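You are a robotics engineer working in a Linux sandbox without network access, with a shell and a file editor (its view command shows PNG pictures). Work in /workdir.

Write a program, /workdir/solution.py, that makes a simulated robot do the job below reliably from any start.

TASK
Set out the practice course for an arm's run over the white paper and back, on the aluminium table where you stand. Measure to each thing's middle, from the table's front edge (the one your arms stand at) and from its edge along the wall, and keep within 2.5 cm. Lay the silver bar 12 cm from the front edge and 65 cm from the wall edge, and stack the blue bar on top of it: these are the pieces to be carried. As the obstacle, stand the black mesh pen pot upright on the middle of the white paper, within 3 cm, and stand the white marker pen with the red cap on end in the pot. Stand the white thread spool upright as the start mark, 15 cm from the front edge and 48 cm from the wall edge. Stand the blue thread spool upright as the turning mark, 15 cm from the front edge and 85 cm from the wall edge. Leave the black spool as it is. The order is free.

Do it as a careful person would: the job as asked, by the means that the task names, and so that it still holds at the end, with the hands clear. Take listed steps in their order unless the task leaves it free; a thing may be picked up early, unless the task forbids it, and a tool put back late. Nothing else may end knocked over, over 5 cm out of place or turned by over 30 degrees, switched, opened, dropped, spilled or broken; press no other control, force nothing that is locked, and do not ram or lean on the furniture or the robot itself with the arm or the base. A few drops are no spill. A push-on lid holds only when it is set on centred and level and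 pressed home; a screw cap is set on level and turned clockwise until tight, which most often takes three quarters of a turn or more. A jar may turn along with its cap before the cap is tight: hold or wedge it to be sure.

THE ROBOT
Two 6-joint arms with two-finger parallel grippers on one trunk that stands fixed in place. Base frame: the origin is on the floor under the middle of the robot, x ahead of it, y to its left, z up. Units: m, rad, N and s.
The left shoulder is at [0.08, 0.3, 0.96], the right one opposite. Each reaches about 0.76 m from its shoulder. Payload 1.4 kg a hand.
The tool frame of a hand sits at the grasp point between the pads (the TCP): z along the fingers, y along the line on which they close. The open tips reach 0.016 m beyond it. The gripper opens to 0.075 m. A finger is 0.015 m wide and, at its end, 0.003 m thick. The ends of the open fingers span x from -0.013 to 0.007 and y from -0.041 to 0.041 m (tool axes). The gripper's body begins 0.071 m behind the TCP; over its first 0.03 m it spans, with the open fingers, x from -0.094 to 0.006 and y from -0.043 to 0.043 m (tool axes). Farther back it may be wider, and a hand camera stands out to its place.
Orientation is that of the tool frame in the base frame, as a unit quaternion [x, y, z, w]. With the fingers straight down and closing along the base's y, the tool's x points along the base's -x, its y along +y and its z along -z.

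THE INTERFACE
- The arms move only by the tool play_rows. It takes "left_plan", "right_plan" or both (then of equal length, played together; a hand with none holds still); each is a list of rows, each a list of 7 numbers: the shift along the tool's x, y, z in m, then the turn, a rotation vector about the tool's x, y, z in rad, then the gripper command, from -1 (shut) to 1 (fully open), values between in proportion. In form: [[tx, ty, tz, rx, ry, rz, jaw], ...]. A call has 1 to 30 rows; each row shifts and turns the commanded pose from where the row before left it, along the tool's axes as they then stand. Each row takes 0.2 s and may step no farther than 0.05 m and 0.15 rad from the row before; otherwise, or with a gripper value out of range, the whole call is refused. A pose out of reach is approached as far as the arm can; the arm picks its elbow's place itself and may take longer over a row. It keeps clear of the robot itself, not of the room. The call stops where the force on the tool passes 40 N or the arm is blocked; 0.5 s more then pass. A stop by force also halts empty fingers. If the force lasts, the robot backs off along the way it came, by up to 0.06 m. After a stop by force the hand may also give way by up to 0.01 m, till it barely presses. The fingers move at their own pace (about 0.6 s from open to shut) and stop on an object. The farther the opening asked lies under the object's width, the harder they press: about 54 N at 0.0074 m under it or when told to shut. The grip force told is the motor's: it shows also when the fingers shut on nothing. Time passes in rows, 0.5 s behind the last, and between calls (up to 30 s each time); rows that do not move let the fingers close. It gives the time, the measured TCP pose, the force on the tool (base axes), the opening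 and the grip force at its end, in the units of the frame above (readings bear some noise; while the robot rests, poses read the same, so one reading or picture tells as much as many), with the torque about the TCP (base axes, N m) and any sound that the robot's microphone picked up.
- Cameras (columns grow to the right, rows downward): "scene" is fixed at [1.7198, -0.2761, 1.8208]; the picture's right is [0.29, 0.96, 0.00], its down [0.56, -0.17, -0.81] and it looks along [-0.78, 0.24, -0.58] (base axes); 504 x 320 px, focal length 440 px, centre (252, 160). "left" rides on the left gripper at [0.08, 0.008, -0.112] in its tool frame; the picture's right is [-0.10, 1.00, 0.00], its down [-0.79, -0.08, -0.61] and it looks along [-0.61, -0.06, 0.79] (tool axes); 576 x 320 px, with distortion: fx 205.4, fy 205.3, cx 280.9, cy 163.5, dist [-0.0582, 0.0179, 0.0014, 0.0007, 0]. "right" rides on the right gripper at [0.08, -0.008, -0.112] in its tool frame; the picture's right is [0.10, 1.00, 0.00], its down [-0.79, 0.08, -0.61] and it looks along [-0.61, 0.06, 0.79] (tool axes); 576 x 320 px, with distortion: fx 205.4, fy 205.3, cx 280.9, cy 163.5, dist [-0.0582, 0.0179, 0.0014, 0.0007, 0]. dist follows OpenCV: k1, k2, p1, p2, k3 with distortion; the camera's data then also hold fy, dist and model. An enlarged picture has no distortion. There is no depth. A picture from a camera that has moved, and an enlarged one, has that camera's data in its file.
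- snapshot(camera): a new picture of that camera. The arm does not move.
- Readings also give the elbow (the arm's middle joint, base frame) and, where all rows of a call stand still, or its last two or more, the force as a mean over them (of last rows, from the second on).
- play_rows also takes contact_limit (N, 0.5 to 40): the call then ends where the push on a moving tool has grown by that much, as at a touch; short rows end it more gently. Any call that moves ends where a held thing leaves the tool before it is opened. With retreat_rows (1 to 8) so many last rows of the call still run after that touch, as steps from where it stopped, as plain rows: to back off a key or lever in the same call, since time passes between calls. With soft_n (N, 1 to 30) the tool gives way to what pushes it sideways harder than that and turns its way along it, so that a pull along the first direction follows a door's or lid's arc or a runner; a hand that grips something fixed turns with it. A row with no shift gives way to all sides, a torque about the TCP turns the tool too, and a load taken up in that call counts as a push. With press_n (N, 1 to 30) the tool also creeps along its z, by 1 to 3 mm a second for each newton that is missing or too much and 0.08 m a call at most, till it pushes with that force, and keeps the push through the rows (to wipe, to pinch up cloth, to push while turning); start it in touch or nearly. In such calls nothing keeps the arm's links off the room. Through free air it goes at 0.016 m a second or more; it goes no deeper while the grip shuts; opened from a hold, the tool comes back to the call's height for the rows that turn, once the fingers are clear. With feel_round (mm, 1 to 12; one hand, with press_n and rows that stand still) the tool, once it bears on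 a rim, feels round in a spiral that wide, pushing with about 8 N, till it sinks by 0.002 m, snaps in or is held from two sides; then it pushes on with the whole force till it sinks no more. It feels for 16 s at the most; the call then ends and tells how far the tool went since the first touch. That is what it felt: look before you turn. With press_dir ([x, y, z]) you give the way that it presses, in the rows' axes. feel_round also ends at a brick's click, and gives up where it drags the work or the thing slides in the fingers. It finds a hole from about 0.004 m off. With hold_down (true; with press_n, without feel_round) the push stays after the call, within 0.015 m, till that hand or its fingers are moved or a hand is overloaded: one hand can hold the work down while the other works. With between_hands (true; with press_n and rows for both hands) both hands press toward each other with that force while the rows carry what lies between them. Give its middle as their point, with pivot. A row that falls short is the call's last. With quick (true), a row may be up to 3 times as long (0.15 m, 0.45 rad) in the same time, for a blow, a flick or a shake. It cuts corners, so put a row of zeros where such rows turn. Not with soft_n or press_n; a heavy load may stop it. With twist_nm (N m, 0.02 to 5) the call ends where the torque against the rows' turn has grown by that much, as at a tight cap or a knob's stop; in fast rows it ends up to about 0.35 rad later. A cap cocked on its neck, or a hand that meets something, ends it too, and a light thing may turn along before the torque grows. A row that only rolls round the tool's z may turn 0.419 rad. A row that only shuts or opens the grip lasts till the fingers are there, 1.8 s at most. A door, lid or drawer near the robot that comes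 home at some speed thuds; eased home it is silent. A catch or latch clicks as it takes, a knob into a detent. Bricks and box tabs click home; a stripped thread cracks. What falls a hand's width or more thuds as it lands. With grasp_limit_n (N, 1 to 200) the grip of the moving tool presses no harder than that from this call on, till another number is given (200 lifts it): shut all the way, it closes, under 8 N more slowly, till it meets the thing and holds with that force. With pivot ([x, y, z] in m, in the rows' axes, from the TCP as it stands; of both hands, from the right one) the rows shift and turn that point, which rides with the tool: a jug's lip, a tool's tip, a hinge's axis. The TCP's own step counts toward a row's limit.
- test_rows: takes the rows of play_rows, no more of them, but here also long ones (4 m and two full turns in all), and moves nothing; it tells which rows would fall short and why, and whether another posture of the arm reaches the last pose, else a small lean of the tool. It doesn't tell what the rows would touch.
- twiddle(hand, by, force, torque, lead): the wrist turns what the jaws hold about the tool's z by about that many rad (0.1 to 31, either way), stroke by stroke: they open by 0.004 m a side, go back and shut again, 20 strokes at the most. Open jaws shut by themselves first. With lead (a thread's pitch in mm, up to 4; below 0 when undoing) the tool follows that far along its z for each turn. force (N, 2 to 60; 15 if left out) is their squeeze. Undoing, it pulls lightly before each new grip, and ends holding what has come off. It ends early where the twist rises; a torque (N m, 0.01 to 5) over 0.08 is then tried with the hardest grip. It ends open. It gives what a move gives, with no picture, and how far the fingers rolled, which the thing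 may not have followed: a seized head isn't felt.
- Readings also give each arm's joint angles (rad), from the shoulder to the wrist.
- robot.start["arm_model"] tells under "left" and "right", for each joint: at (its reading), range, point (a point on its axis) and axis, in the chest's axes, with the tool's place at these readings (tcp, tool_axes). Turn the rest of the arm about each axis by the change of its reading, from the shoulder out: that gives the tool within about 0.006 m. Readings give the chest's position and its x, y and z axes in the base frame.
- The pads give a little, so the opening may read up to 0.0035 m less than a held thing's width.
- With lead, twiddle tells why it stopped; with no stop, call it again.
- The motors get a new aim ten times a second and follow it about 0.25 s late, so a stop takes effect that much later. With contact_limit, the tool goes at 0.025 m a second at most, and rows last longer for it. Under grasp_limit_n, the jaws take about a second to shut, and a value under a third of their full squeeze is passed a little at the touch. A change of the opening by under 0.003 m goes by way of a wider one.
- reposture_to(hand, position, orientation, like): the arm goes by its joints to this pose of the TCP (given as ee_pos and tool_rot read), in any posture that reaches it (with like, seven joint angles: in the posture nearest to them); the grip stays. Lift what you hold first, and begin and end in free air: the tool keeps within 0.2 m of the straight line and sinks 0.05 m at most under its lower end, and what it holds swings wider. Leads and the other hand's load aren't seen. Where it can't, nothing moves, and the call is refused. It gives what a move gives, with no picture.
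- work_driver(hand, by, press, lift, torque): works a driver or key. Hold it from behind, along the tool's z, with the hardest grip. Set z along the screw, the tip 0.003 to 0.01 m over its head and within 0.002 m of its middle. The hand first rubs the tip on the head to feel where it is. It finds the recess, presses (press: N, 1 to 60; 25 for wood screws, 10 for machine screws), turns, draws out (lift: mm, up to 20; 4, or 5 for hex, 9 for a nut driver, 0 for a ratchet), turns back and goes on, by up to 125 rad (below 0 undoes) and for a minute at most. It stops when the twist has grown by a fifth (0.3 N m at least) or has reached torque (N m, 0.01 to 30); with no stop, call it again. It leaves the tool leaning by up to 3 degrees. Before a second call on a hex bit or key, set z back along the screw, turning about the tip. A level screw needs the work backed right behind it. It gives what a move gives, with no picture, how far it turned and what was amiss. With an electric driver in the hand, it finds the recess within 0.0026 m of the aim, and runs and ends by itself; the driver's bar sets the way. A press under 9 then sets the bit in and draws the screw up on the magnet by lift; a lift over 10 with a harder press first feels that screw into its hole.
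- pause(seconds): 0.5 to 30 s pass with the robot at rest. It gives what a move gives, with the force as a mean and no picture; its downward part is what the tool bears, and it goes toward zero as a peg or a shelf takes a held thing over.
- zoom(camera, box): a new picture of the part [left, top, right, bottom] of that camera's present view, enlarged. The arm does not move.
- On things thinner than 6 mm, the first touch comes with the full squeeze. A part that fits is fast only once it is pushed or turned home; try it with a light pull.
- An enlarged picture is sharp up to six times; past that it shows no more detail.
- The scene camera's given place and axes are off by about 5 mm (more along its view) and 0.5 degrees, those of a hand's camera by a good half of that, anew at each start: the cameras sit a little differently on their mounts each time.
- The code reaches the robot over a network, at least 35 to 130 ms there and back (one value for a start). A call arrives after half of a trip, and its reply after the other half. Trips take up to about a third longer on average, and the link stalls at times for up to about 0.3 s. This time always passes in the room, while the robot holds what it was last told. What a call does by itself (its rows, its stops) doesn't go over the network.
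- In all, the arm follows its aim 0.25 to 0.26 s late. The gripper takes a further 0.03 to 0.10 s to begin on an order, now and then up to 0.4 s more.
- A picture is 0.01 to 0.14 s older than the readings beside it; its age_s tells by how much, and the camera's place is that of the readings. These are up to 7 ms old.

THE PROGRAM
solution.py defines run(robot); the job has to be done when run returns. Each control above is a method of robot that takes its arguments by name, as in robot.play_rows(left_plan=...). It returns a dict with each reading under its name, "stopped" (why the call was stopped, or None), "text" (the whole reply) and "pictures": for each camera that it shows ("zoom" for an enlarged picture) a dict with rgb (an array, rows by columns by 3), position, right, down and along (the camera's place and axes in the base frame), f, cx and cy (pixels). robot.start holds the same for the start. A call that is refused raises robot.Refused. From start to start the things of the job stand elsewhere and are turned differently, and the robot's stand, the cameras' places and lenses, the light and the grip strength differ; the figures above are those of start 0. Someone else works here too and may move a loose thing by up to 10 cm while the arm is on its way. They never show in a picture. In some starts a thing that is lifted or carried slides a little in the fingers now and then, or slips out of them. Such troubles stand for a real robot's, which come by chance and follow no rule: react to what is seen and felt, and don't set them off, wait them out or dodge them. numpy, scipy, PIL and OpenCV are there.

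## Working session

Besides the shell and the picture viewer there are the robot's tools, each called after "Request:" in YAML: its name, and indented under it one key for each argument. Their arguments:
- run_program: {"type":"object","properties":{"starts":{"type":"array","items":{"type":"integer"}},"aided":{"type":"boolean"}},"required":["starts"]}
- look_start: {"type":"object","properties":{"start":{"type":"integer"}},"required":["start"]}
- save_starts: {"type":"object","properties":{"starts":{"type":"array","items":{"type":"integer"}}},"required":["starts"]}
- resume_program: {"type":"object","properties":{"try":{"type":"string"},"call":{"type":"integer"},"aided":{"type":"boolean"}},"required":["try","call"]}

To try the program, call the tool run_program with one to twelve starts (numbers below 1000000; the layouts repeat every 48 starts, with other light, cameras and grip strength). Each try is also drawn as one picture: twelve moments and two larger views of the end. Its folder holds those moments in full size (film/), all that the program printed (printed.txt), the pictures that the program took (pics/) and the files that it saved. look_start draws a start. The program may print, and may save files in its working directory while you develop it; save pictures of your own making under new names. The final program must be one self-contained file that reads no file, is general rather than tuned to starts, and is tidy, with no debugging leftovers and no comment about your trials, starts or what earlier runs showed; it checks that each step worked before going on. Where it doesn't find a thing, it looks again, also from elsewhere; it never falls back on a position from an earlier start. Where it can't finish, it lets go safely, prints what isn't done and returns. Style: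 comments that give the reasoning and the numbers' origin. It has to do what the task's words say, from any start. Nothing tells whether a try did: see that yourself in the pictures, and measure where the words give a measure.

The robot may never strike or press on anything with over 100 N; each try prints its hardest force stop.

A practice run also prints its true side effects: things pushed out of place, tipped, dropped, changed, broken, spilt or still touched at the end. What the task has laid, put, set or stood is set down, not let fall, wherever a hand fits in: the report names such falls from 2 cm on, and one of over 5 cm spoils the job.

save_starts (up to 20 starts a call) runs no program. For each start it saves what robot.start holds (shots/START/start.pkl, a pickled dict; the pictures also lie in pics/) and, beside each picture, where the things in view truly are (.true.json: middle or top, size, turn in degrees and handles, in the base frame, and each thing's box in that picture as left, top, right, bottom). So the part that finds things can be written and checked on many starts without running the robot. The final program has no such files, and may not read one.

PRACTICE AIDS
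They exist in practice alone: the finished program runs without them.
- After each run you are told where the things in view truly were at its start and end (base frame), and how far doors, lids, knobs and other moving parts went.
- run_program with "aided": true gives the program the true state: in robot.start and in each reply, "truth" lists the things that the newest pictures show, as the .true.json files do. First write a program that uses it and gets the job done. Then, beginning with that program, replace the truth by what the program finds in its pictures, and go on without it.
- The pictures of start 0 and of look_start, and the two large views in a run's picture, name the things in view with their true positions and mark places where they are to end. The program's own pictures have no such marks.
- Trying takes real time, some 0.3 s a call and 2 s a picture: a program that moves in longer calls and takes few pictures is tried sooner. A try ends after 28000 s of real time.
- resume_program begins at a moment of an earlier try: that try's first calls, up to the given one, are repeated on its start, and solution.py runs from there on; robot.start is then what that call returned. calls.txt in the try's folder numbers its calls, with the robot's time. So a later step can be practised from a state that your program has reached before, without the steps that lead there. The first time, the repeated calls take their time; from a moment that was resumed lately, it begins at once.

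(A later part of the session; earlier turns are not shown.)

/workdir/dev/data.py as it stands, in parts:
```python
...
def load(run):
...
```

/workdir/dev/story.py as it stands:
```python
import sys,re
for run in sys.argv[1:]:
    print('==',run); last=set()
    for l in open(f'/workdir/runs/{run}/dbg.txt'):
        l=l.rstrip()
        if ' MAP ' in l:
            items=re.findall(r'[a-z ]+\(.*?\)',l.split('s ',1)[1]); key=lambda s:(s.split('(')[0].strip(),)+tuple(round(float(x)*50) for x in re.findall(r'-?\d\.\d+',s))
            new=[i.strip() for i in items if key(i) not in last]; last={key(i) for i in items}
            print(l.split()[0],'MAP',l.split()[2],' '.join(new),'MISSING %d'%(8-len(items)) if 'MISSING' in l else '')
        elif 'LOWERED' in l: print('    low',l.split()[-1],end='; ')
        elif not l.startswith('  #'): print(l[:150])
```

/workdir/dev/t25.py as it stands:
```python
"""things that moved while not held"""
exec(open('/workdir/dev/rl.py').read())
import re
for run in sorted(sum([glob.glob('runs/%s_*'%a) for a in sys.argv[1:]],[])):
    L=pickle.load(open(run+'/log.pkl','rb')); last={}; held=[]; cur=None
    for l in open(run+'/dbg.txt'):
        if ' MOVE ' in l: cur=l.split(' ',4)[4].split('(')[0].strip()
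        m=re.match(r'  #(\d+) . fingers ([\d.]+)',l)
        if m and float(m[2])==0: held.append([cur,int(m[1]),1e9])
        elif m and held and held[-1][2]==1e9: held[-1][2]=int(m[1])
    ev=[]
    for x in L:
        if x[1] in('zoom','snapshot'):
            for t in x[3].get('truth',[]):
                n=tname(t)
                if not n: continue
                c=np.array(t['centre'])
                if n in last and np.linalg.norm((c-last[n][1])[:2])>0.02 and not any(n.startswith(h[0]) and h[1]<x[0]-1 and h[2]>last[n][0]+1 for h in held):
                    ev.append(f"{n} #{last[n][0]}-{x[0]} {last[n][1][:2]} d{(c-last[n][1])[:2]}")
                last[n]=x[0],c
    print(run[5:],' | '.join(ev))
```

Request:
run_program:
  starts: [26,18,29,30,31,1,3,4,5,6,9,10]
  aided: true

```text
start 26: the program ran to its end; ended at 440 s after 501 calls; force stops 0; side effects: none; picture: runs/014_start26/film.png
truly, at the start (base frame, m): raw aluminium bar middle [0.732, 0.141, 0.863], turned -87.0 degrees; aluminium table top top [0.871, 0.196, 0.85], turned -90.0 degrees; finished anodised bar middle [0.65, 0.396, 0.862], turned 135.0 degrees; pen pot middle [0.723, -0.114, 0.899], turned 90.0 degrees; sheet of paper middle [0.718, 0.152, 0.85]; marker pen middle [0.543, 0.179, 0.859], turned 90.0 degrees; part-used thread spool middle [0.484, -0.07, 0.895], turned -134.0 degrees; part-used thread spool middle [0.538, -0.2, 0.895], turned 117.0 degrees; computer plug middle [0.43, -0.5, 0.838], turned -90.0 degrees; power lead middle [0.636, -0.501, 0.836]; thread spool middle [0.647, 0.545, 0.895], turned -90.0 degrees; keyboard lead middle [0.674, -0.553, 0.82]
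truly, at the end (base frame, m): raw aluminium bar middle [0.481, 0.143, 0.862], turned -91.0 degrees; aluminium table top top [0.871, 0.196, 0.85], turned -90.0 degrees; finished anodised bar middle [0.483, 0.141, 0.887], turned 89.0 degrees; pen pot middle [0.723, 0.145, 0.899], turned 140.0 degrees; sheet of paper middle [0.718, 0.153, 0.85]; marker pen middle [0.728, 0.143, 0.916], turned -9.0 degrees; part-used thread spool middle [0.512, 0.311, 0.895], turned -91.0 degrees; part-used thread spool middle [0.51, -0.053, 0.895], turned 133.0 degrees; computer plug middle [0.43, -0.5, 0.838], turned -90.0 degrees
truly, parts that move: main switch turns from 0 (shut) to 90 (open) degrees: 90 at the start, 90 to 90 on the way, 90 at the end; feeder ram slides from 0 (shut) to 124 (open) mm: 0 at the start, 0 to 0 on the way, 0 at the end
The course is set out.

start 18: the program ran to its end; ended at 555 s after 452 calls; force stops 0; side effects: none; picture: runs/014_start18/film.png
truly, at the start (base frame, m): raw aluminium bar middle [0.663, 0.093, 0.863], turned -88.0 degrees; aluminium table top top [0.822, 0.146, 0.85], turned -90.0 degrees; finished anodised bar middle [0.621, 0.372, 0.862], turned -28.0 degrees; pen pot middle [0.68, -0.159, 0.899], turned -179.0 degrees; sheet of paper middle [0.668, 0.102, 0.85]; marker pen middle [0.446, 0.161, 0.859], turned 98.0 degrees; part-used thread spool middle [0.413, -0.125, 0.895], turned -22.0 degrees; part-used thread spool middle [0.452, -0.335, 0.895], turned 123.0 degrees; computer plug middle [0.38, -0.55, 0.838], turned -90.0 degrees; thread spool middle [0.597, 0.495, 0.895], turned -90.0 degrees; power lead middle [0.586, -0.551, 0.836]; keyboard lead middle [0.624, -0.603, 0.82]
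truly, at the end (base frame, m): raw aluminium bar middle [0.432, 0.092, 0.862], turned -90.0 degrees; aluminium table top top [0.822, 0.146, 0.85], turned -90.0 degrees; finished anodised bar middle [0.437, 0.089, 0.887], turned -90.0 degrees; pen pot middle [0.67, 0.113, 0.899], turned 180.0 degrees; sheet of paper middle [0.663, 0.104, 0.85]; marker pen middle [0.683, 0.107, 0.919], turned -17.0 degrees; part-used thread spool middle [0.459, 0.262, 0.895], turned 27.0 degrees; part-used thread spool middle [0.456, -0.108, 0.895], turned 154.0 degrees; computer plug middle [0.38, -0.55, 0.838], turned -90.0 degrees
truly, parts that move: main switch turns from 0 (shut) to 90 (open) degrees: 90 at the start, 90 to 90 on the way, 90 at the end; feeder ram slides from 0 (shut) to 124 (open) mm: 0 at the start, 0 to 0 on the way, 0 at the end; escape key slides from 0 (shut) to 3 (open) mm: -0 at the start, -0 to -0 on the way, -0 at the end
Looking again: no longer where it was: white spool
The course is set out.

start 29: the program ran to its end; ended at 467 s after 477 calls; force stops 0; side effects: none; picture: runs/014_start29/film.png
truly, at the start (base frame, m): raw aluminium bar middle [0.665, 0.049, 0.863], turned -87.0 degrees; aluminium table top top [0.822, 0.096, 0.85], turned -90.0 degrees; finished anodised bar middle [0.592, 0.272, 0.862], turned 58.0 degrees; pen pot middle [0.604, -0.2, 0.899], turned 179.0 degrees; sheet of paper middle [0.668, 0.052, 0.85]; marker pen middle [0.419, 0.142, 0.859], turned 32.0 degrees; part-used thread spool middle [0.422, -0.067, 0.895], turned -139.0 degrees; part-used thread spool middle [0.48, -0.215, 0.895], turned -43.0 degrees; thread spool middle [0.597, 0.445, 0.895], turned -90.0 degrees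; computer plug middle [0.38, -0.6, 0.838], turned -90.0 degrees; power lead middle [0.586, -0.601, 0.836]; keyboard lead middle [0.624, -0.653, 0.82]
truly, at the end (base frame, m): raw aluminium bar middle [0.427, 0.048, 0.862], turned -90.0 degrees; aluminium table top top [0.822, 0.096, 0.85], turned -90.0 degrees; finished anodised bar middle [0.428, 0.048, 0.887], turned 89.0 degrees; pen pot middle [0.668, 0.062, 0.899], turned -120.0 degrees; sheet of paper middle [0.661, 0.055, 0.85]; marker pen middle [0.679, 0.057, 0.919], turned -21.0 degrees; part-used thread spool middle [0.459, 0.216, 0.895], turned -105.0 degrees; part-used thread spool middle [0.461, -0.153, 0.895], turned -34.0 degrees; computer plug middle [0.38, -0.6, 0.838], turned -90.0 degrees; thread spool middle [0.597, 0.445, 0.895], turned -90.0 degrees
truly, parts that move: main switch turns from 0 (shut) to 90 (open) degrees: 90 at the start, 90 to 90 on the way, 90 at the end; feeder ram slides from 0 (shut) to 124 (open) mm: 0 at the start, 0 to 0 on the way, 0 at the end
The course is set out.

start 30: the program ran to its end; ended at 445 s after 421 calls; force stops 0; side effects: none; picture: runs/014_start30/film.png
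truly, at the start (base frame, m): raw aluminium bar middle [0.676, 0.06, 0.863], turned -87.0 degrees; aluminium table top top [0.822, 0.096, 0.85], turned -90.0 degrees; finished anodised bar middle [0.643, 0.27, 0.862], turned -11.0 degrees; pen pot middle [0.655, -0.214, 0.899], turned -91.0 degrees; sheet of paper middle [0.668, 0.052, 0.85]; marker pen middle [0.425, 0.101, 0.859], turned 58.0 degrees; part-used thread spool middle [0.426, -0.056, 0.895], turned -51.0 degrees; part-used thread spool middle [0.477, -0.281, 0.895], turned -173.0 degrees; thread spool middle [0.597, 0.445, 0.895], turned -90.0 degrees; computer plug middle [0.38, -0.6, 0.838], turned -90.0 degrees; main switch middle [0.22, 0.53, 0.748], turned to 90.0 degrees (shut 0.0, open 90.0); power lead middle [0.586, -0.601, 0.836]
truly, at the end (base frame, m): raw aluminium bar middle [0.433, 0.039, 0.862], turned -90.0 degrees; aluminium table top top [0.822, 0.096, 0.85], turned -90.0 degrees; finished anodised bar middle [0.431, 0.039, 0.887], turned -91.0 degrees; pen pot middle [0.67, 0.054, 0.899], turned -50.0 degrees; sheet of paper middle [0.655, 0.056, 0.85]; marker pen middle [0.682, 0.049, 0.919], turned -20.0 degrees; part-used thread spool middle [0.455, 0.212, 0.895], turned -20.0 degrees; part-used thread spool middle [0.458, -0.157, 0.895], turned -156.0 degrees; main switch middle [0.22, 0.53, 0.748], turned to 90.0 degrees (shut 0.0, open 90.0); computer plug middle [0.38, -0.6, 0.838], turned -90.0 degrees
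truly, parts that move: main switch turns from 0 (shut) to 90 (open) degrees: 90 at the start, 90 to 90 on the way, 90 at the end; feeder ram slides from 0 (shut) to 124 (open) mm: 0 at the start, 0 to 0 on the way, 0 at the end
The course is set out.

start 31: the program ran to its end; ended at 455 s after 409 calls; force stops 0; side effects: none; picture: runs/014_start31/film.png
truly, at the start (base frame, m): raw aluminium bar middle [0.676, 0.11, 0.863], turned -87.0 degrees; aluminium table top top [0.822, 0.146, 0.85], turned -90.0 degrees; finished anodised bar middle [0.654, 0.313, 0.862], turned 143.0 degrees; pen pot middle [0.699, -0.172, 0.899], turned -87.0 degrees; sheet of paper middle [0.668, 0.102, 0.85]; marker pen middle [0.485, 0.159, 0.859], turned 173.0 degrees; part-used thread spool middle [0.434, -0.054, 0.895], turned -82.0 degrees; part-used thread spool middle [0.484, -0.282, 0.895], turned 71.0 degrees; computer plug middle [0.38, -0.55, 0.838], turned -90.0 degrees; thread spool middle [0.597, 0.495, 0.895], turned -90.0 degrees; power lead middle [0.586, -0.551, 0.836]; keyboard lead middle [0.624, -0.603, 0.82]
truly, at the end (base frame, m): raw aluminium bar middle [0.43, 0.095, 0.862], turned -89.0 degrees; aluminium table top top [0.822, 0.146, 0.85], turned -90.0 degrees; finished anodised bar middle [0.427, 0.1, 0.887], turned 89.0 degrees; pen pot middle [0.66, 0.104, 0.899], turned -77.0 degrees; sheet of paper middle [0.658, 0.103, 0.85]; marker pen middle [0.673, 0.099, 0.92], turned -23.0 degrees; part-used thread spool middle [0.461, 0.265, 0.895], turned -43.0 degrees; part-used thread spool middle [0.459, -0.107, 0.895], turned 95.0 degrees; computer plug middle [0.38, -0.55, 0.838], turned -90.0 degrees
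truly, parts that move: main switch turns from 0 (shut) to 90 (open) degrees: 90 at the start, 90 to 90 on the way, 90 at the end; feeder ram slides from 0 (shut) to 124 (open) mm: 0 at the start, 0 to 0 on the way, 0 at the end
Looking again: the left arm was stopped: stopped in row 2 (left hand): the held thing left the tool; the commanded pose is now the measured one
The course is set out.

start 1: the program ran to its end; ended at 487 s after 467 calls; force stops 0; side effects: none; picture: runs/014_start1/film.png
truly, at the start (base frame, m): raw aluminium bar middle [0.667, 0.05, 0.863], turned -87.0 degrees; aluminium table top top [0.822, 0.096, 0.85], turned -90.0 degrees; finished anodised bar middle [0.544, 0.287, 0.862], turned 40.0 degrees; pen pot middle [0.598, -0.197, 0.899], turned -89.0 degrees; sheet of paper middle [0.668, 0.052, 0.85]; marker pen middle [0.381, 0.201, 0.859], turned -148.0 degrees; part-used thread spool middle [0.41, -0.114, 0.895], turned 13.0 degrees; part-used thread spool middle [0.468, -0.236, 0.895], turned -15.0 degrees; thread spool middle [0.597, 0.445, 0.895], turned -90.0 degrees; computer plug middle [0.38, -0.6, 0.838], turned -90.0 degrees; power lead middle [0.586, -0.601, 0.836]
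truly, at the end (base frame, m): raw aluminium bar middle [0.431, 0.043, 0.862], turned -90.0 degrees; aluminium table top top [0.822, 0.096, 0.85], turned -90.0 degrees; finished anodised bar middle [0.427, 0.042, 0.887], turned 90.0 degrees; pen pot middle [0.864, 0.058, 0.899], turned 19.0 degrees; sheet of paper middle [0.675, 0.051, 0.85]; marker pen middle [0.426, 0.424, 0.86], turned 45.0 degrees; part-used thread spool middle [0.454, 0.215, 0.895], turned 51.0 degrees; part-used thread spool middle [0.46, -0.153, 0.895], turned -3.0 degrees; computer plug middle [0.38, -0.6, 0.838], turned -90.0 degrees; thread spool middle [0.597, 0.445, 0.895], turned -90.0 degrees
truly, parts that move: main switch turns from 0 (shut) to 90 (open) degrees: 90 at the start, 90 to 90 on the way, 90 at the end
Looking again: the fingers closed to 0.000 m on the marker
Not in place: pot, marker

start 3: the program ran to its end; ended at 464 s after 426 calls; force stops 0; side effects: none; picture: runs/014_start3/film.png
truly, at the start (base frame, m): raw aluminium bar middle [0.67, 0.096, 0.863], turned -87.0 degrees; aluminium table top top [0.822, 0.146, 0.85], turned -90.0 degrees; finished anodised bar middle [0.557, 0.392, 0.862], turned -83.0 degrees; pen pot middle [0.559, -0.186, 0.899], turned -172.0 degrees; sheet of paper middle [0.668, 0.102, 0.85]; marker pen middle [0.423, 0.233, 0.859], turned 70.0 degrees; part-used thread spool middle [0.432, -0.074, 0.895], turned 25.0 degrees; part-used thread spool middle [0.448, -0.351, 0.895], turned -12.0 degrees; computer plug middle [0.38, -0.55, 0.838], turned -90.0 degrees; thread spool middle [0.597, 0.495, 0.895], turned -90.0 degrees; main switch middle [0.22, 0.58, 0.748], turned to 90.0 degrees (shut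 0.0, open 90.0); power lead middle [0.586, -0.551, 0.836]; keyboard lead middle [0.624, -0.603, 0.82]
truly, at the end (base frame, m): raw aluminium bar middle [0.422, 0.099, 0.862], turned -90.0 degrees; aluminium table top top [0.822, 0.146, 0.85], turned -90.0 degrees; finished anodised bar middle [0.422, 0.101, 0.887], turned -90.0 degrees; pen pot middle [0.654, 0.111, 0.899], turned -154.0 degrees; sheet of paper middle [0.654, 0.106, 0.85]; marker pen middle [0.66, 0.111, 0.915], turned -17.0 degrees; part-used thread spool middle [0.456, 0.267, 0.895], turned 68.0 degrees; part-used thread spool middle [0.461, -0.1, 0.895], turned 22.0 degrees; computer plug middle [0.38, -0.55, 0.838], turned -90.0 degrees; main switch middle [0.22, 0.58, 0.748], turned to 90.0 degrees (shut 0.0, open 90.0)
truly, parts that move: main switch turns from 0 (shut) to 90 (open) degrees: 90 at the start, 90 to 90 on the way, 90 at the end; feeder ram slides from 0 (shut) to 124 (open) mm: 0 at the start, 0 to 0 on the way, 0 at the end; escape key slides from 0 (shut) to 3 (open) mm: -0 at the start, -0 to -0 on the way, -0 at the end
Looking again: the fingers closed to 0.000 m on the marker
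The course is set out.

start 4: the program ran to its end; ended at 524 s after 614 calls; force stops 0; side effects: none; picture: runs/014_start4/film.png
truly, at the start (base frame, m): raw aluminium bar middle [0.679, 0.007, 0.863], turned -87.0 degrees; aluminium table top top [0.822, 0.046, 0.85], turned -90.0 degrees; finished anodised bar middle [0.558, 0.302, 0.862], turned 63.0 degrees; pen pot middle [0.724, -0.278, 0.899], turned 180.0 degrees; sheet of paper middle [0.668, 0.002, 0.85]; marker pen middle [0.396, 0.226, 0.859], turned -64.0 degrees; part-used thread spool middle [0.409, -0.186, 0.895], turned -156.0 degrees; part-used thread spool middle [0.476, -0.367, 0.895], turned -55.0 degrees; thread spool middle [0.597, 0.395, 0.895], turned -90.0 degrees
truly, at the end (base frame, m): raw aluminium bar middle [0.431, -0.003, 0.862], turned -89.0 degrees; aluminium table top top [0.822, 0.046, 0.85], turned -90.0 degrees; finished anodised bar middle [0.428, 0.001, 0.887], turned 91.0 degrees; pen pot middle [0.667, -0.006, 0.899], turned -158.0 degrees; sheet of paper middle [0.656, -0.01, 0.85]; marker pen middle [0.677, -0.014, 0.919], turned -27.0 degrees; part-used thread spool middle [0.459, 0.167, 0.895], turned -123.0 degrees; part-used thread spool middle [0.461, -0.203, 0.895], turned -32.0 degrees; computer plug middle [0.38, -0.65, 0.838], turned -90.0 degrees
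truly, parts that move: main switch turns from 0 (shut) to 90 (open) degrees: 90 at the start, 90 to 90 on the way, 90 at the end; feeder ram slides from 0 (shut) to 124 (open) mm: 0 at the start, 0 to 0 on the way, 0 at the end
Looking again: no longer where it was: paper
The course is set out.

start 5: the program ran to its end; ended at 511 s after 492 calls; force stops 0; side effects: none; picture: runs/014_start5/film.png
truly, at the start (base frame, m): raw aluminium bar middle [0.676, 0.01, 0.863], turned -87.0 degrees; aluminium table top top [0.822, 0.046, 0.85], turned -90.0 degrees; finished anodised bar middle [0.575, 0.304, 0.862], turned 111.0 degrees; pen pot middle [0.643, -0.212, 0.899], turned -178.0 degrees; sheet of paper middle [0.668, 0.002, 0.85]; marker pen middle [0.427, 0.14, 0.859], turned 58.0 degrees; part-used thread spool middle [0.423, -0.143, 0.895], turned -49.0 degrees; part-used thread spool middle [0.442, -0.267, 0.895], turned -46.0 degrees; thread spool middle [0.597, 0.395, 0.895], turned -90.0 degrees; power lead middle [0.586, -0.651, 0.836]
truly, at the end (base frame, m): raw aluminium bar middle [0.433, -0.004, 0.862], turned -91.0 degrees; aluminium table top top [0.822, 0.046, 0.85], turned -90.0 degrees; finished anodised bar middle [0.431, -0.002, 0.887], turned 92.0 degrees; pen pot middle [0.665, 0.007, 0.899], turned -141.0 degrees; sheet of paper middle [0.662, 0.001, 0.85]; marker pen middle [0.676, 0.0, 0.919], turned -24.0 degrees; part-used thread spool middle [0.461, 0.163, 0.895], turned -17.0 degrees; part-used thread spool middle [0.459, -0.203, 0.895], turned -37.0 degrees; computer plug middle [0.38, -0.65, 0.838], turned -90.0 degrees
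truly, parts that move: main switch turns from 0 (shut) to 90 (open) degrees: 90 at the start, 90 to 90 on the way, 90 at the end
Looking again: the left arm was stopped: stopped in row 12 (left hand): the held thing left the tool; the commanded pose is now the measured one
The course is set out.

start 6: the program ran to its end; ended at 414 s after 381 calls; force stops 0; side effects: none; picture: runs/014_start6/film.png
truly, at the start (base frame, m): raw aluminium bar middle [0.663, 0.104, 0.863], turned -88.0 degrees; aluminium table top top [0.822, 0.146, 0.85], turned -90.0 degrees; finished anodised bar middle [0.608, 0.304, 0.862], turned 141.0 degrees; pen pot middle [0.681, -0.122, 0.899], turned -6.0 degrees; sheet of paper middle [0.668, 0.102, 0.85]; marker pen middle [0.473, 0.206, 0.859], turned -91.0 degrees; part-used thread spool middle [0.411, -0.128, 0.895], turned 35.0 degrees; part-used thread spool middle [0.467, -0.346, 0.895], turned -102.0 degrees; computer plug middle [0.38, -0.55, 0.838], turned -90.0 degrees; thread spool middle [0.597, 0.495, 0.895], turned -90.0 degrees; power lead middle [0.586, -0.551, 0.836]; keyboard lead middle [0.624, -0.603, 0.82]
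truly, at the end (base frame, m): raw aluminium bar middle [0.428, 0.096, 0.862], turned -90.0 degrees; aluminium table top top [0.822, 0.146, 0.85], turned -90.0 degrees; finished anodised bar middle [0.425, 0.101, 0.887], turned 91.0 degrees; pen pot middle [0.665, 0.111, 0.899], turned 26.0 degrees; sheet of paper middle [0.661, 0.107, 0.85]; marker pen middle [0.676, 0.106, 0.918], turned -18.0 degrees; part-used thread spool middle [0.461, 0.263, 0.895], turned 81.0 degrees; part-used thread spool middle [0.459, -0.108, 0.895], turned -70.0 degrees; computer plug middle [0.38, -0.55, 0.838], turned -90.0 degrees
truly, parts that move: main switch turns from 0 (shut) to 90 (open) degrees: 90 at the start, 90 to 90 on the way, 90 at the end; feeder ram slides from 0 (shut) to 124 (open) mm: 0 at the start, 0 to 0 on the way, 0 at the end; escape key slides from 0 (shut) to 3 (open) mm: -0 at the start, -0 to -0 on the way, -0 at the end
The course is set out.

start 9: the program ran to its end; ended at 893 s after 758 calls; force stops 0; side effects: none; picture: runs/014_start9/film.png
truly, at the start (base frame, m): raw aluminium bar middle [0.669, 0.098, 0.863], turned -87.0 degrees; aluminium table top top [0.822, 0.146, 0.85], turned -90.0 degrees; finished anodised bar middle [0.595, 0.355, 0.862], turned -77.0 degrees; pen pot middle [0.7, -0.131, 0.899], turned 107.0 degrees; sheet of paper middle [0.668, 0.102, 0.85]; marker pen middle [0.483, 0.167, 0.859], turned 19.0 degrees; part-used thread spool middle [0.405, -0.078, 0.895], turned -13.0 degrees; part-used thread spool middle [0.463, -0.167, 0.895], turned -42.0 degrees; computer plug middle [0.38, -0.55, 0.838], turned -90.0 degrees; thread spool middle [0.597, 0.495, 0.895], turned -90.0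 degrees; power lead middle [0.586, -0.551, 0.836]; keyboard lead middle [0.624, -0.603, 0.82]
truly, at the end (base frame, m): raw aluminium bar middle [0.429, 0.099, 0.862], turned -90.0 degrees; aluminium table top top [0.822, 0.146, 0.85], turned -90.0 degrees; finished anodised bar middle [0.425, 0.104, 0.887], turned -86.0 degrees; pen pot middle [0.652, 0.11, 0.899], turned 125.0 degrees; sheet of paper middle [0.658, 0.108, 0.85]; marker pen middle [0.661, 0.106, 0.918], turned -20.0 degrees; part-used thread spool middle [0.459, 0.267, 0.895], turned 70.0 degrees; part-used thread spool middle [0.459, -0.102, 0.895], turned -35.0 degrees; computer plug middle [0.38, -0.55, 0.838], turned -90.0 degrees
truly, parts that move: main switch turns from 0 (shut) to 90 (open) degrees: 90 at the start, 90 to 90 on the way, 90 at the end; feeder ram slides from 0 (shut) to 124 (open) mm: 0 at the start, 0 to 0 on the way, 0 at the end
Looking again: no longer where it was: paper
Looking again: no longer where it was: white spool
Looking again: the white spool slipped out
Looking again: no longer where it was: white spool
Looking again: the marker slipped out
The course is set out.

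start 10: the program ran to its end; ended at 520 s after 546 calls; force stops 0; side effects: none; picture: runs/014_start10/film.png
truly, at the start (base frame, m): raw aluminium bar middle [0.676, 0.11, 0.863], turned -87.0 degrees; aluminium table top top [0.822, 0.146, 0.85], turned -90.0 degrees; finished anodised bar middle [0.652, 0.313, 0.862], turned -65.0 degrees; pen pot middle [0.698, -0.101, 0.899], turned 88.0 degrees; sheet of paper middle [0.668, 0.102, 0.85]; marker pen middle [0.447, 0.304, 0.859], turned 16.0 degrees; part-used thread spool middle [0.393, -0.084, 0.895], turned -76.0 degrees; part-used thread spool middle [0.45, -0.242, 0.895], turned 137.0 degrees; computer plug middle [0.38, -0.55, 0.838], turned -90.0 degrees; thread spool middle [0.597, 0.495, 0.895], turned -90.0 degrees; power lead middle [0.586, -0.551, 0.836]; keyboard lead middle [0.624, -0.603, 0.82]
truly, at the end (base frame, m): raw aluminium bar middle [0.432, 0.094, 0.862], turned -90.0 degrees; aluminium table top top [0.822, 0.146, 0.85], turned -90.0 degrees; finished anodised bar middle [0.439, 0.091, 0.887], turned -91.0 degrees; pen pot middle [0.664, 0.107, 0.899], turned 82.0 degrees; sheet of paper middle [0.66, 0.103, 0.85]; marker pen middle [0.679, 0.104, 0.92], turned -17.0 degrees; part-used thread spool middle [0.458, 0.265, 0.895], turned -32.0 degrees; part-used thread spool middle [0.458, -0.103, 0.895], turned 155.0 degrees; computer plug middle [0.38, -0.55, 0.838], turned -90.0 degrees
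truly, parts that move: main switch turns from 0 (shut) to 90 (open) degrees: 90 at the start, 90 to 90 on the way, 90 at the end; feeder ram slides from 0 (shut) to 124 (open) mm: 0 at the start, 0 to 0 on the way, 0 at the end
Looking again: the fingers closed to 0.000 m on the marker
The course is set out.
```

```bash
cd /workdir; python3 dev/story.py 014_start1; python3 dev/t25.py 014; python3 - <<'E'
import pickle
for r in ('014_start1','010_start11'):
  L=pickle.load(open(f'runs/{r}/log.pkl','rb')); last=None
  for x in L:
    if x[1] in('zoom','snapshot'):
        p=[(t.get('centre'),t.get('tilt')) for t in x[3].get('truth',[]) if t['name'] in('pen pot',)]
        if p and p!=last: print(r,x[0],p); last=p
    if 'heard' in x[3].get('text',''): print(x[0],x[3]['text'].split('heard')[1])
E
```

```text
== 014_start1
#35 MAP 17s paper(0.360,0.645) black s(0.290,0.251) blue sp(0.160,0.933) blue ba(0.237,0.408,130) marker(0.074,0.495,-148) white s(0.101,0.811) pot(0.290,0.894) silver (0.359,0.647,-178) 
#35 MOVE 1s left marker(0.074,0.495,-148) -> marker(0.120,0.270,45) tilt 5/5 way 1 h3
Looking again: the fingers closed to 0.000 m on the marker
#100 MAP 12s marker(0.107,0.549,-150) 
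#100 MOVE 1s left marker(0.107,0.549,-150) -> marker(0.120,0.270,45) tilt 5/5 way 2 h3
    low -3.0; #156 MAP 0s black s(0.289,0.250) marker(0.118,0.270,46) 
#156 MOVE 0s left silver (0.359,0.647,-177) -> silver (0.120,0.650,0) tilt 53/53 way 1 h3
    low 0.1; #209 MAP 0s silver (0.123,0.653,180) 
#209 MOVE 0s left blue ba(0.237,0.409,129) -> blue ba(0.123,0.653,180,top) tilt 20/20 way 2 h5
    low 1.7; #268 MAP 0s blue ba(0.119,0.654,180,top) 
#268 MOVE 1s left white s(0.101,0.811) -> white s(0.150,0.480) tilt 30/30 way 3 h5
    low -9.2; #324 MAP 0s white s(0.146,0.481) 
#324 MOVE 1s right pot(0.289,0.894) -> pot(0.352,0.643) tilt 65/65 way 1 h3
    low 3.5; #411 MAP 18s black s(0.290,0.251) pot(0.556,0.640) 
#411 MOVE 1s right blue sp(0.160,0.933) -> blue sp(0.150,0.850) tilt 15/15 way 1 h3
    low -3.2; #467 MAP 0s black s(0.290,0.250) blue sp(0.151,0.849) 
Not in place: pot, marker
014_start1 marker #48-52 [0.381 0.201] d[ 0.033 -0.054] | pot #362-372 [0.665 0.057] d[0.199 0.001]
014_start10 marker #365-374 [0.46  0.386] d[0.03  0.055]
014_start18 white spool #21-23 [ 0.413 -0.125] d[-0.018 -0.081]
014_start26 marker #47-55 [0.543 0.179] d[-0.043  0.007]
014_start29 
014_start3 marker #41-45 [0.423 0.233] d[ 0.046 -0.027]
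014_start30 
014_start31 marker #43-47 [0.485 0.159] d[0.004 0.036]
014_start4 
014_start5 
014_start6 
014_start9 white spool #293-297 [ 0.405 -0.078] d[0.048 0.043] | white spool #297-298 [ 0.453 -0.035] d[0.015 0.014] | white spool #357-363 [0.443 0.085] d[ 0.004 -0.055]
014_start1 4 [([0.598, -0.197, 0.899], 0)]
014_start1 342 [([0.6, -0.194, 0.9], 1)]
014_start1 348 [([0.66, 0.052, 0.925], 2)]
014_start1 355 [([0.66, 0.052, 0.924], 2)]
014_start1 362 [([0.665, 0.057, 0.902], 4)]
014_start1 372 [([0.864, 0.058, 0.899], 0)]
010_start11 4 [([0.582, -0.187, 0.899], 0)]
010_start11 149 [([0.583, -0.188, 0.9], 2)]
010_start11 154 [([0.579, -0.183, 0.933], 2)]
010_start11 157 [([0.58, -0.182, 0.9], 2)]
010_start11 163 [([0.58, -0.181, 0.899], 0)]
010_start11 183 [([0.576, -0.178, 0.9], 2)]
010_start11 189 [([0.67, 0.101, 0.931], 7)]
010_start11 192 [([0.673, 0.101, 0.904], 8)]
010_start11 199 [([0.803, 0.053, 0.89], 90)]
```

```bash
cd /workdir; awk '{n=$1; sub("#","",n); if (n+0>=342 && n+0<=380) print}' runs/014_start1/dbg.txt | cut -c1-190; python3 - <<'E'
import cv2,numpy as np
r='runs/014_start1/'
import glob
print(sorted(glob.glob(r+'v3[4-7]*')))
ims=[cv2.imread(r+n+'.jpg') for n in('v355_right','v362_right')]
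cv2.imwrite('/tmp/a.png',cv2.resize(np.hstack(ims),None,fx=1.4,fy=1.4))
E
```

```text
  #342 PEEK gripped off(ahead,side,up) [-1.4  3.9  0.5] {'yaw': -87.0, 'tilt': 1, 'foot_top_z': [0.85, 0.95]}
  #343 r go [ 0.591 -0.159  0.973] y1 t65 err(ahead,side,up)[ -1.1  -1.4 -19.3] [ 0.2 -2.2] F[ 4.4  0.3 -2.9] w6.3 g55  
  #344 r go [ 0.591 -0.159  0.973] y1 t65 err(ahead,side,up)[-1.7 -1.1 -2.6] [-0.3 -0.7] F[ 0.8 -0.4 -3.6] w6.3 g55  
  #345 r go [0.633 0.081 0.974] y45 t65 err(ahead,side,up)[-1.1 -3.5 20.3] [-1.   1.4] F[-8.4 -5.2 -3.8] w6.1 g55  
  #346 r go [0.633 0.081 0.974] y45 t65 err(ahead,side,up)[ 1.  -0.5  1.8] [ 0.1 -0.2] F[-4.  -2.9  0.3] w6.1 g55  
  #347 r go [0.633 0.081 0.974] y45 t65 err(ahead,side,up)[ 0.9 -0.2 -1. ] [ 0.1 -0.3] F[1.7 0.7 0.1] w6.1 g54  
  #357 PEEK above off(ahead,side,up) [-2.4 -0.4 -2. ] {'yaw': -43.0, 'tilt': 2, 'foot_top_z': [0.874, 0.975]}
  #358 r go [0.633 0.081 0.963] y45 t65 err(ahead,side,up)[ 0.5  0.6 -6.1] [ 0.  -0.5] F[7.8 5.  0.3] w6.1 g54  CL
  #359 r go [0.633 0.081 0.947] y45 t65 err(ahead,side,up)[2.8 0.2 2.8] [0.2 0.5] F[5.8 2.2 0. ] w6.1 g54  CL
  #360 r go [0.633 0.081 0.94 ] y45 t65 err(ahead,side,up)[ 4.5 -0.6  9.7] [0.1 2.4] F[7.1 4.3 2. ] w6.1 g55  CL
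  #361 r go [0.637 0.084 0.951] y46 t67 err(ahead,side,up)[-0.7 -1.4 -1.2] [-0.1 -0. ] F[ 4.8  2.8 -0.1] w6.1 g55  
  #361 LOWERED 3.5
  #362 PEEK lowered off(ahead,side,up) [-0.4  1.4 -0.7] {'yaw': -43.0, 'tilt': 4, 'foot_top_z': [0.849, 0.954]}
  #363 r fingers 0.034 -> w34.0 grip 0.1 z0.9492 F[ 1.1  1.3 -0.8]
  #364 r go [0.636 0.083 0.977] y46 t67 err(ahead,side,up)[-1.6  1.5 -8.2] [-0.1 -1.1] F[-0.4  0.2 -2.4] w34.0 g0  
  #365 r go [0.636 0.083 0.977] y46 t67 err(ahead,side,up)[-1.2  0.1 -6. ] [-0.1 -0.9] F[-6.  -3.9 -3.5] w34.0 g0  
  #366 r go [0.636 0.083 0.977] y46 t67 err(ahead,side,up)[1.8 0.9 2.4] [0.4 0.4] F[ 0.4 -0.1 -2.2] w34.0 g0  
  #367 r go [0.607 0.054 1.012] y46 t67 err(ahead,side,up)[ 0.6 -0.1  3.3] [-0.2  0.2] F[8.  5.9 0.2] w34.0 g0  
  #368 r go [0.567 0.01  1.041] y38 t48 err(ahead,side,up)[-3.5 -2.4 10.9] [0.4 1.9] F[-10.4  -5.5  -6.5] w34.0 g0  
  #369 r go [0.567 0.01  1.041] y38 t48 err(ahead,side,up)[-0.  -0.5  2.5] [-0.2  0. ] F[-0.9 -2.4 -0.5] w34.0 g0  
  #370 r go [ 0.168 -0.468  1.03 ] y-57 t15 err(ahead,side,up)[-3.   1.4  1.2] [0.1 0.1] F[-0.1  0.1  0.8] w34.0 g0  
  #371 r fingers 0.075 -> w74.6 grip 0.1 z1.0312 F[-0.1  0.2 -1.3]
['runs/014_start1/v342_right.jpg', 'runs/014_start1/v356_scene.jpg', 'runs/014_start1/v357_right.jpg', 'runs/014_start1/v362_right.jpg'][ WARN:0@0.012] global loadsave.cpp:275 findDecoder imread_('runs/014_start1/v355_right.jpg'): can't open/read file: check file path/integrity
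Traceback (most recent call last):
  File "<stdin>", line 6, in <module>
ValueError: all the input arrays must have same number of dimensions, but the array at index 0 has 1 dimension(s) and the array at index 1 has 3 dimension(s)
```

View /tmp/a.png

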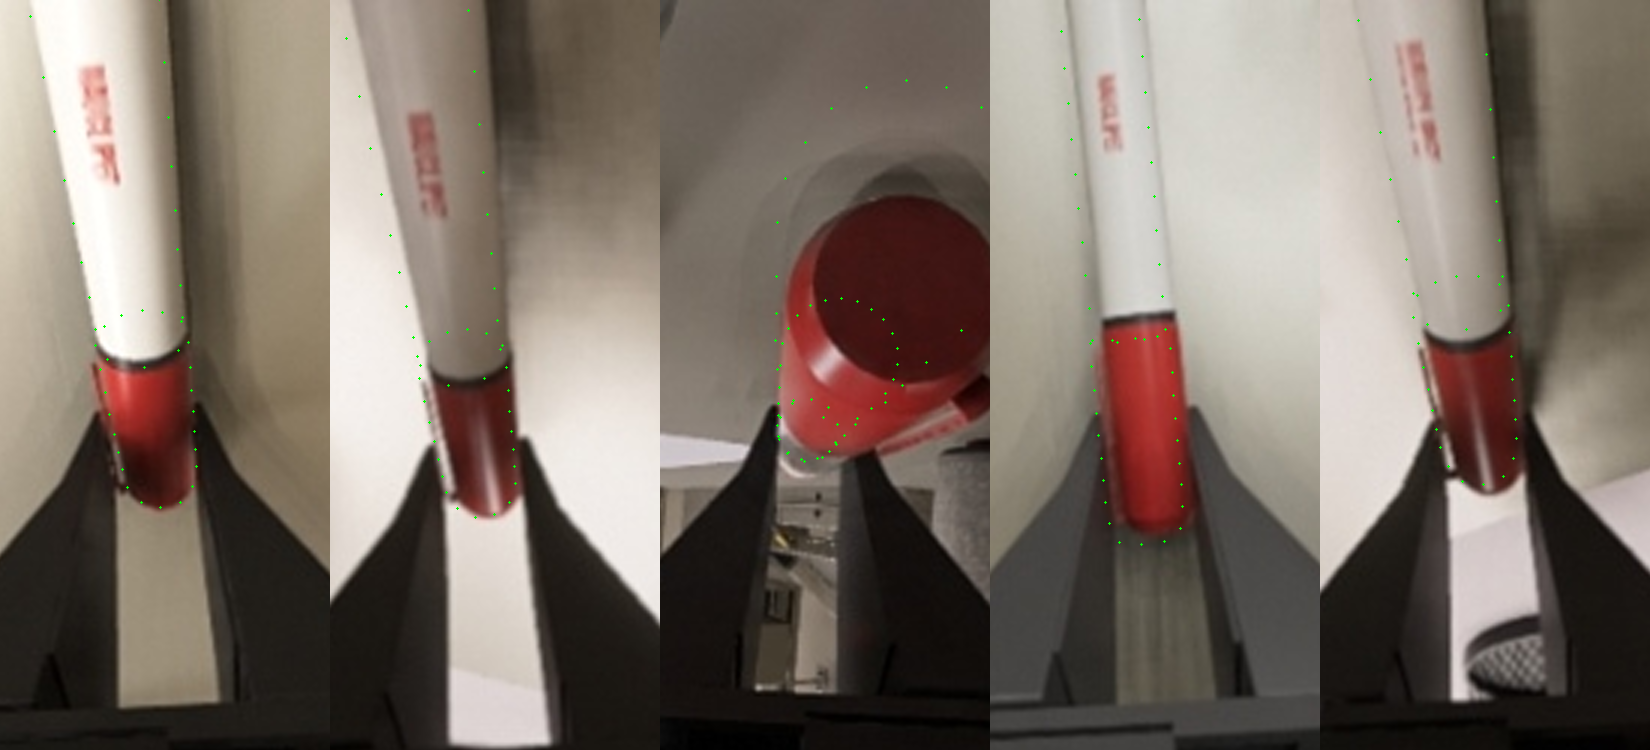

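```bash
cd /workdir; cp solution.py sol_014.py; python3 - <<'E'
import pickle
L=pickle.load(open('runs/014_start1/log.pkl','rb'))
calls=[(x[0],x[2]) for x in L if x[1]=='play_rows' and 363<=x[0]<=371]
open('solution.py','w').write('''
CALLS=%r
def look(robot,tag):
    r=robot.snapshot(camera="scene")
    print(tag,[(t["name"][:5],t.get("centre"),t.get("tilt"),t.get("foot_top_z")) for t in r["truth"] if t["name"] in("pen pot","sheet of paper")])
def run(robot):
    print(robot.start.get("right_ee_pos"))
    look(robot,"start")
    for n,k in CALLS:
        r=robot.play_rows(**k); look(robot,(n,r["right_ee_pos"],r["text"].split("heard")[1:]))
'''%calls)
print([ (x[0],x[3]['right_ee_pos']) for x in L if x[1]=='play_rows' and 361<=x[0]<=371])
E
sed -n 358,366p runs/014_start1/calls.txt; python3 dev/story.py 014_start9 014_start4
```

```text
[(361, [0.6302, 0.0873, 0.9642]), (363, [0.6291, 0.0883, 0.9637]), (364, [0.6269, 0.0882, 0.9833]), (365, [0.6281, 0.0874, 0.9856]), (366, [0.6294, 0.09, 0.9941]), (367, [0.6002, 0.0587, 1.0294]), (368, [0.5601, 0.0123, 1.0638]), (369, [0.5619, 0.0161, 1.055]), (370, [0.16, -0.4741, 1.0346]), (371, [0.1599, -0.4741, 1.0346])]
358 369.3 s play_rows
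359 370.6 s play_rows
360 372.0 s play_rows
361 372.9 s play_rows
362 373.0 s snapshot
363 374.1 s play_rows
364 375.5 s play_rows
365 376.7 s play_rows
366 377.8 s play_rows
== 014_start9
#32 MAP 17s paper(0.360,0.646) black s(0.290,0.252) blue sp(0.155,0.915) blue ba(0.288,0.392,13) marker(0.174,0.579,19) white s(0.097,0.826) pot(0.392,0.879) silver (0.361,0.650,-178) 
#32 MOVE 1s left marker(0.174,0.579,19) -> marker(0.120,0.330,22) tilt 53/53 way 1 h3
    low -0.3; #76 MAP 0s marker(0.127,0.325,23) 
#76 MOVE 1s left marker(0.127,0.325,23) -> marker(0.120,0.270,45) tilt 30/30 way 1 h3
    low -1.4; #121 MAP 0s marker(0.120,0.266,45) 
#121 MOVE 0s left silver (0.361,0.650,-177) -> silver (0.120,0.650,0) tilt 50/50 way 1 h3
    low -1.7; Looking again: no longer where it was: paper
#193 MAP 2s paper(0.346,0.641) silver (0.355,0.653,-179) 
#193 MOVE 0s left silver (0.355,0.653,-179) -> silver (0.120,0.650,0) tilt 45/45 way 1 h3
    low -3.1; #246 MAP 0s silver (0.120,0.648,-179) 
#246 MOVE 0s left blue ba(0.287,0.392,13) -> blue ba(0.120,0.648,-179,top) tilt 35/35 way 2 h5
    low 1.0; #293 MAP 0s blue ba(0.117,0.648,1,top) 
#293 MOVE 1s left white s(0.096,0.826) -> white s(0.150,0.480) tilt 25/25 way 3 h5
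Looking again: no longer where it was: white spool
#335 MAP 22s white s(0.160,0.769) 
#335 MOVE 1s left white s(0.160,0.769) -> white s(0.150,0.480) tilt 25/25 way 3 h10
Looking again: the white spool slipped out
#396 MAP 11s white s(0.140,0.718,-86,lean90) 
#396 MOVE 1s left white s(0.140,0.718,-86,lean90) -> white s(0.150,0.480,-90,lean90) tilt 25/25 way 3 h8
Looking again: no longer where it was: white spool
#437 MAP 12s  
#437 MOVE 1s left white s(0.140,0.718,-86,lean90) -> white s(0.150,0.480,-90,lean90) tilt 20/20 way 3 h8
    low -5.1; #485 MAP 0s white s(0.145,0.480,-91,lean90) 
#485 MOVE 0s left white s(0.145,0.480,-91,lean90) -> white s(0.150,0.480) tilt -15/67 way 2 h6
    low -2.9; #530 MAP 0s white s(0.151,0.480) 
#530 MOVE 0s right pot(0.392,0.879) -> pot(0.337,0.639) tilt 70/70 way 1 h3
    low 2.1; #575 MAP 0s pot(0.340,0.637) 
#575 MOVE 1s right blue sp(0.154,0.915) -> blue sp(0.150,0.850) tilt 15/15 way 1 h3
    low 0.4; #618 MAP 0s blue sp(0.150,0.850) 
#618 MOVE 0s left marker(0.120,0.266,45) -> marker(0.340,0.637,lean0) tilt 15/95 way 2 h25
Looking again: the marker slipped out
#648 MAP 0s  
#648 MOVE 2s left marker(0.114,0.268,46) -> marker(0.150,0.360,0) tilt 10/10 way 1 h3
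    low -1.7; #692 MAP 0s marker(0.151,0.359,0) 
#692 MOVE 0s left marker(0.151,0.359,0) -> marker(0.340,0.637,lean0) tilt 15/95 way 2 h25
    low -2.3; #758 MAP 0s paper(0.351,0.640) marker(0.358,0.643,-20,lean23) 
The course is set out.
== 014_start4
#38 MAP 16s paper(0.360,0.643) black s(0.290,0.248) blue sp(0.167,1.014) blue ba(0.250,0.341,153) marker(0.088,0.416,-64) white s(0.100,0.832) pot(0.416,0.925) silver (0.371,0.638,-178) 
#38 MOVE 1s left marker(0.088,0.416,-64) -> marker(0.120,0.210,22) tilt 25/25 way 1 h3
    low -2.7; #103 MAP 0s marker(0.121,0.207,23) 
#103 MOVE 0s right silver (0.371,0.638,-178) -> silver (0.120,0.650,0) tilt 53/53 way 1 h3
    low -2.5; Looking again: no longer where it was: paper
#198 MAP 2s paper(0.357,0.655) silver (0.368,0.636,-179) 
#198 MOVE 0s left silver (0.368,0.636,-179) -> silver (0.120,0.650,0) tilt 53/53 way 1 h3
    low 0.0; #262 MAP 0s paper(0.348,0.653) silver (0.122,0.649,-180) 
#262 MOVE 0s left blue ba(0.250,0.342,152) -> blue ba(0.122,0.649,-180,top) tilt 45/45 way 2 h5
    low -0.4; #332 MAP 0s blue ba(0.120,0.645,-179,top) 
#332 MOVE 1s left white s(0.100,0.832) -> white s(0.150,0.480) tilt 40/40 way 3 h5
    low 3.8; #397 MAP 0s white s(0.150,0.477) 
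#397 MOVE 0s right pot(0.416,0.924) -> pot(0.348,0.653) tilt 60/60 way 1 h3
    low 2.3; #459 MAP 0s pot(0.356,0.649) 
#459 MOVE 0s right blue sp(0.167,1.014) -> blue sp(0.150,0.850) tilt 15/15 way 1 h3
    low -3.1; #522 MAP 0s blue sp(0.152,0.849) 
#522 MOVE 0s left marker(0.121,0.207,23) -> marker(0.356,0.649,lean0) tilt 15/95 way 3 h25
    low 1.8; #614 MAP 1s marker(0.373,0.659,-30,lean23) 
The course is set out.
```

Request:
resume_program:
  try: "014_start1"
  call: 362
  aided: true

```text
start 1: the program ran to its end; ended at 388 s after 19 calls; force stops 0; side effects: none; picture: runs/015_start1/film.png
truly, at the start (base frame, m): raw aluminium bar middle [0.667, 0.05, 0.863], turned -87.0 degrees; aluminium table top top [0.822, 0.096, 0.85], turned -90.0 degrees; finished anodised bar middle [0.544, 0.287, 0.862], turned 40.0 degrees; pen pot middle [0.598, -0.197, 0.899], turned -89.0 degrees; sheet of paper middle [0.668, 0.052, 0.85]; marker pen middle [0.381, 0.201, 0.859], turned -148.0 degrees; part-used thread spool middle [0.41, -0.114, 0.895], turned 13.0 degrees; part-used thread spool middle [0.468, -0.236, 0.895], turned -15.0 degrees; thread spool middle [0.597, 0.445, 0.895], turned -90.0 degrees; computer plug middle [0.38, -0.6, 0.838], turned -90.0 degrees; power lead middle [0.586, -0.601, 0.836]
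truly, at the end (base frame, m): raw aluminium bar middle [0.432, 0.043, 0.862], turned -90.0 degrees; aluminium table top top [0.822, 0.096, 0.85], turned -90.0 degrees; finished anodised bar middle [0.429, 0.042, 0.887], turned 90.0 degrees; pen pot middle [0.665, 0.063, 0.899], turned -68.0 degrees; sheet of paper middle [0.662, 0.058, 0.85]; marker pen middle [0.426, 0.424, 0.86], turned 45.0 degrees; part-used thread spool middle [0.454, 0.215, 0.895], turned 51.0 degrees; part-used thread spool middle [0.468, -0.236, 0.895], turned -15.0 degrees; computer plug middle [0.38, -0.6, 0.838], turned -90.0 degrees
[0.6309, 0.0891, 0.966]
start [('pen p', [0.668, 0.059, 0.902], 4, [0.849, 0.955]), ('sheet', [0.663, 0.057, 0.85], None, None)]
(363, [0.6299, 0.0892, 0.9647], []) [('pen p', [0.67, 0.058, 0.899], 0, [0.85, 0.948]), ('sheet', [0.663, 0.057, 0.85], None, None)]
(364, [0.6275, 0.0874, 0.9785], []) [('pen p', [0.665, 0.063, 0.899], 0, [0.85, 0.948]), ('sheet', [0.662, 0.058, 0.85], None, None)]
(365, [0.6287, 0.0883, 0.9863], []) [('pen p', [0.665, 0.063, 0.899], 0, [0.85, 0.948]), ('sheet', [0.662, 0.058, 0.85], None, None)]
(366, [0.6301, 0.0892, 0.9938], []) [('pen p', [0.665, 0.063, 0.899], 0, [0.85, 0.948]), ('sheet', [0.662, 0.058, 0.85], None, None)]
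(367, [0.6002, 0.058, 1.0271], []) [('pen p', [0.665, 0.063, 0.899], 0, [0.85, 0.948]), ('sheet', [0.662, 0.058, 0.85], None, None)]
(368, [0.5607, 0.0114, 1.0628], []) [('pen p', [0.665, 0.063, 0.899], 0, [0.85, 0.948]), ('sheet', [0.662, 0.058, 0.85], None, None)]
(369, [0.5627, 0.0164, 1.0536], []) [('pen p', [0.665, 0.063, 0.899], 0, [0.85, 0.948]), ('sheet', [0.662, 0.058, 0.85], None, None)]
(370, [0.1598, -0.4744, 1.0344], []) [('pen p', [0.665, 0.063, 0.899], 0, [0.85, 0.948]), ('sheet', [0.662, 0.058, 0.85], None, None)]
(371, [0.1599, -0.4745, 1.0347], []) [('pen p', [0.665, 0.063, 0.899], 0, [0.85, 0.948]), ('sheet', [0.662, 0.058, 0.85], None, None)]
```

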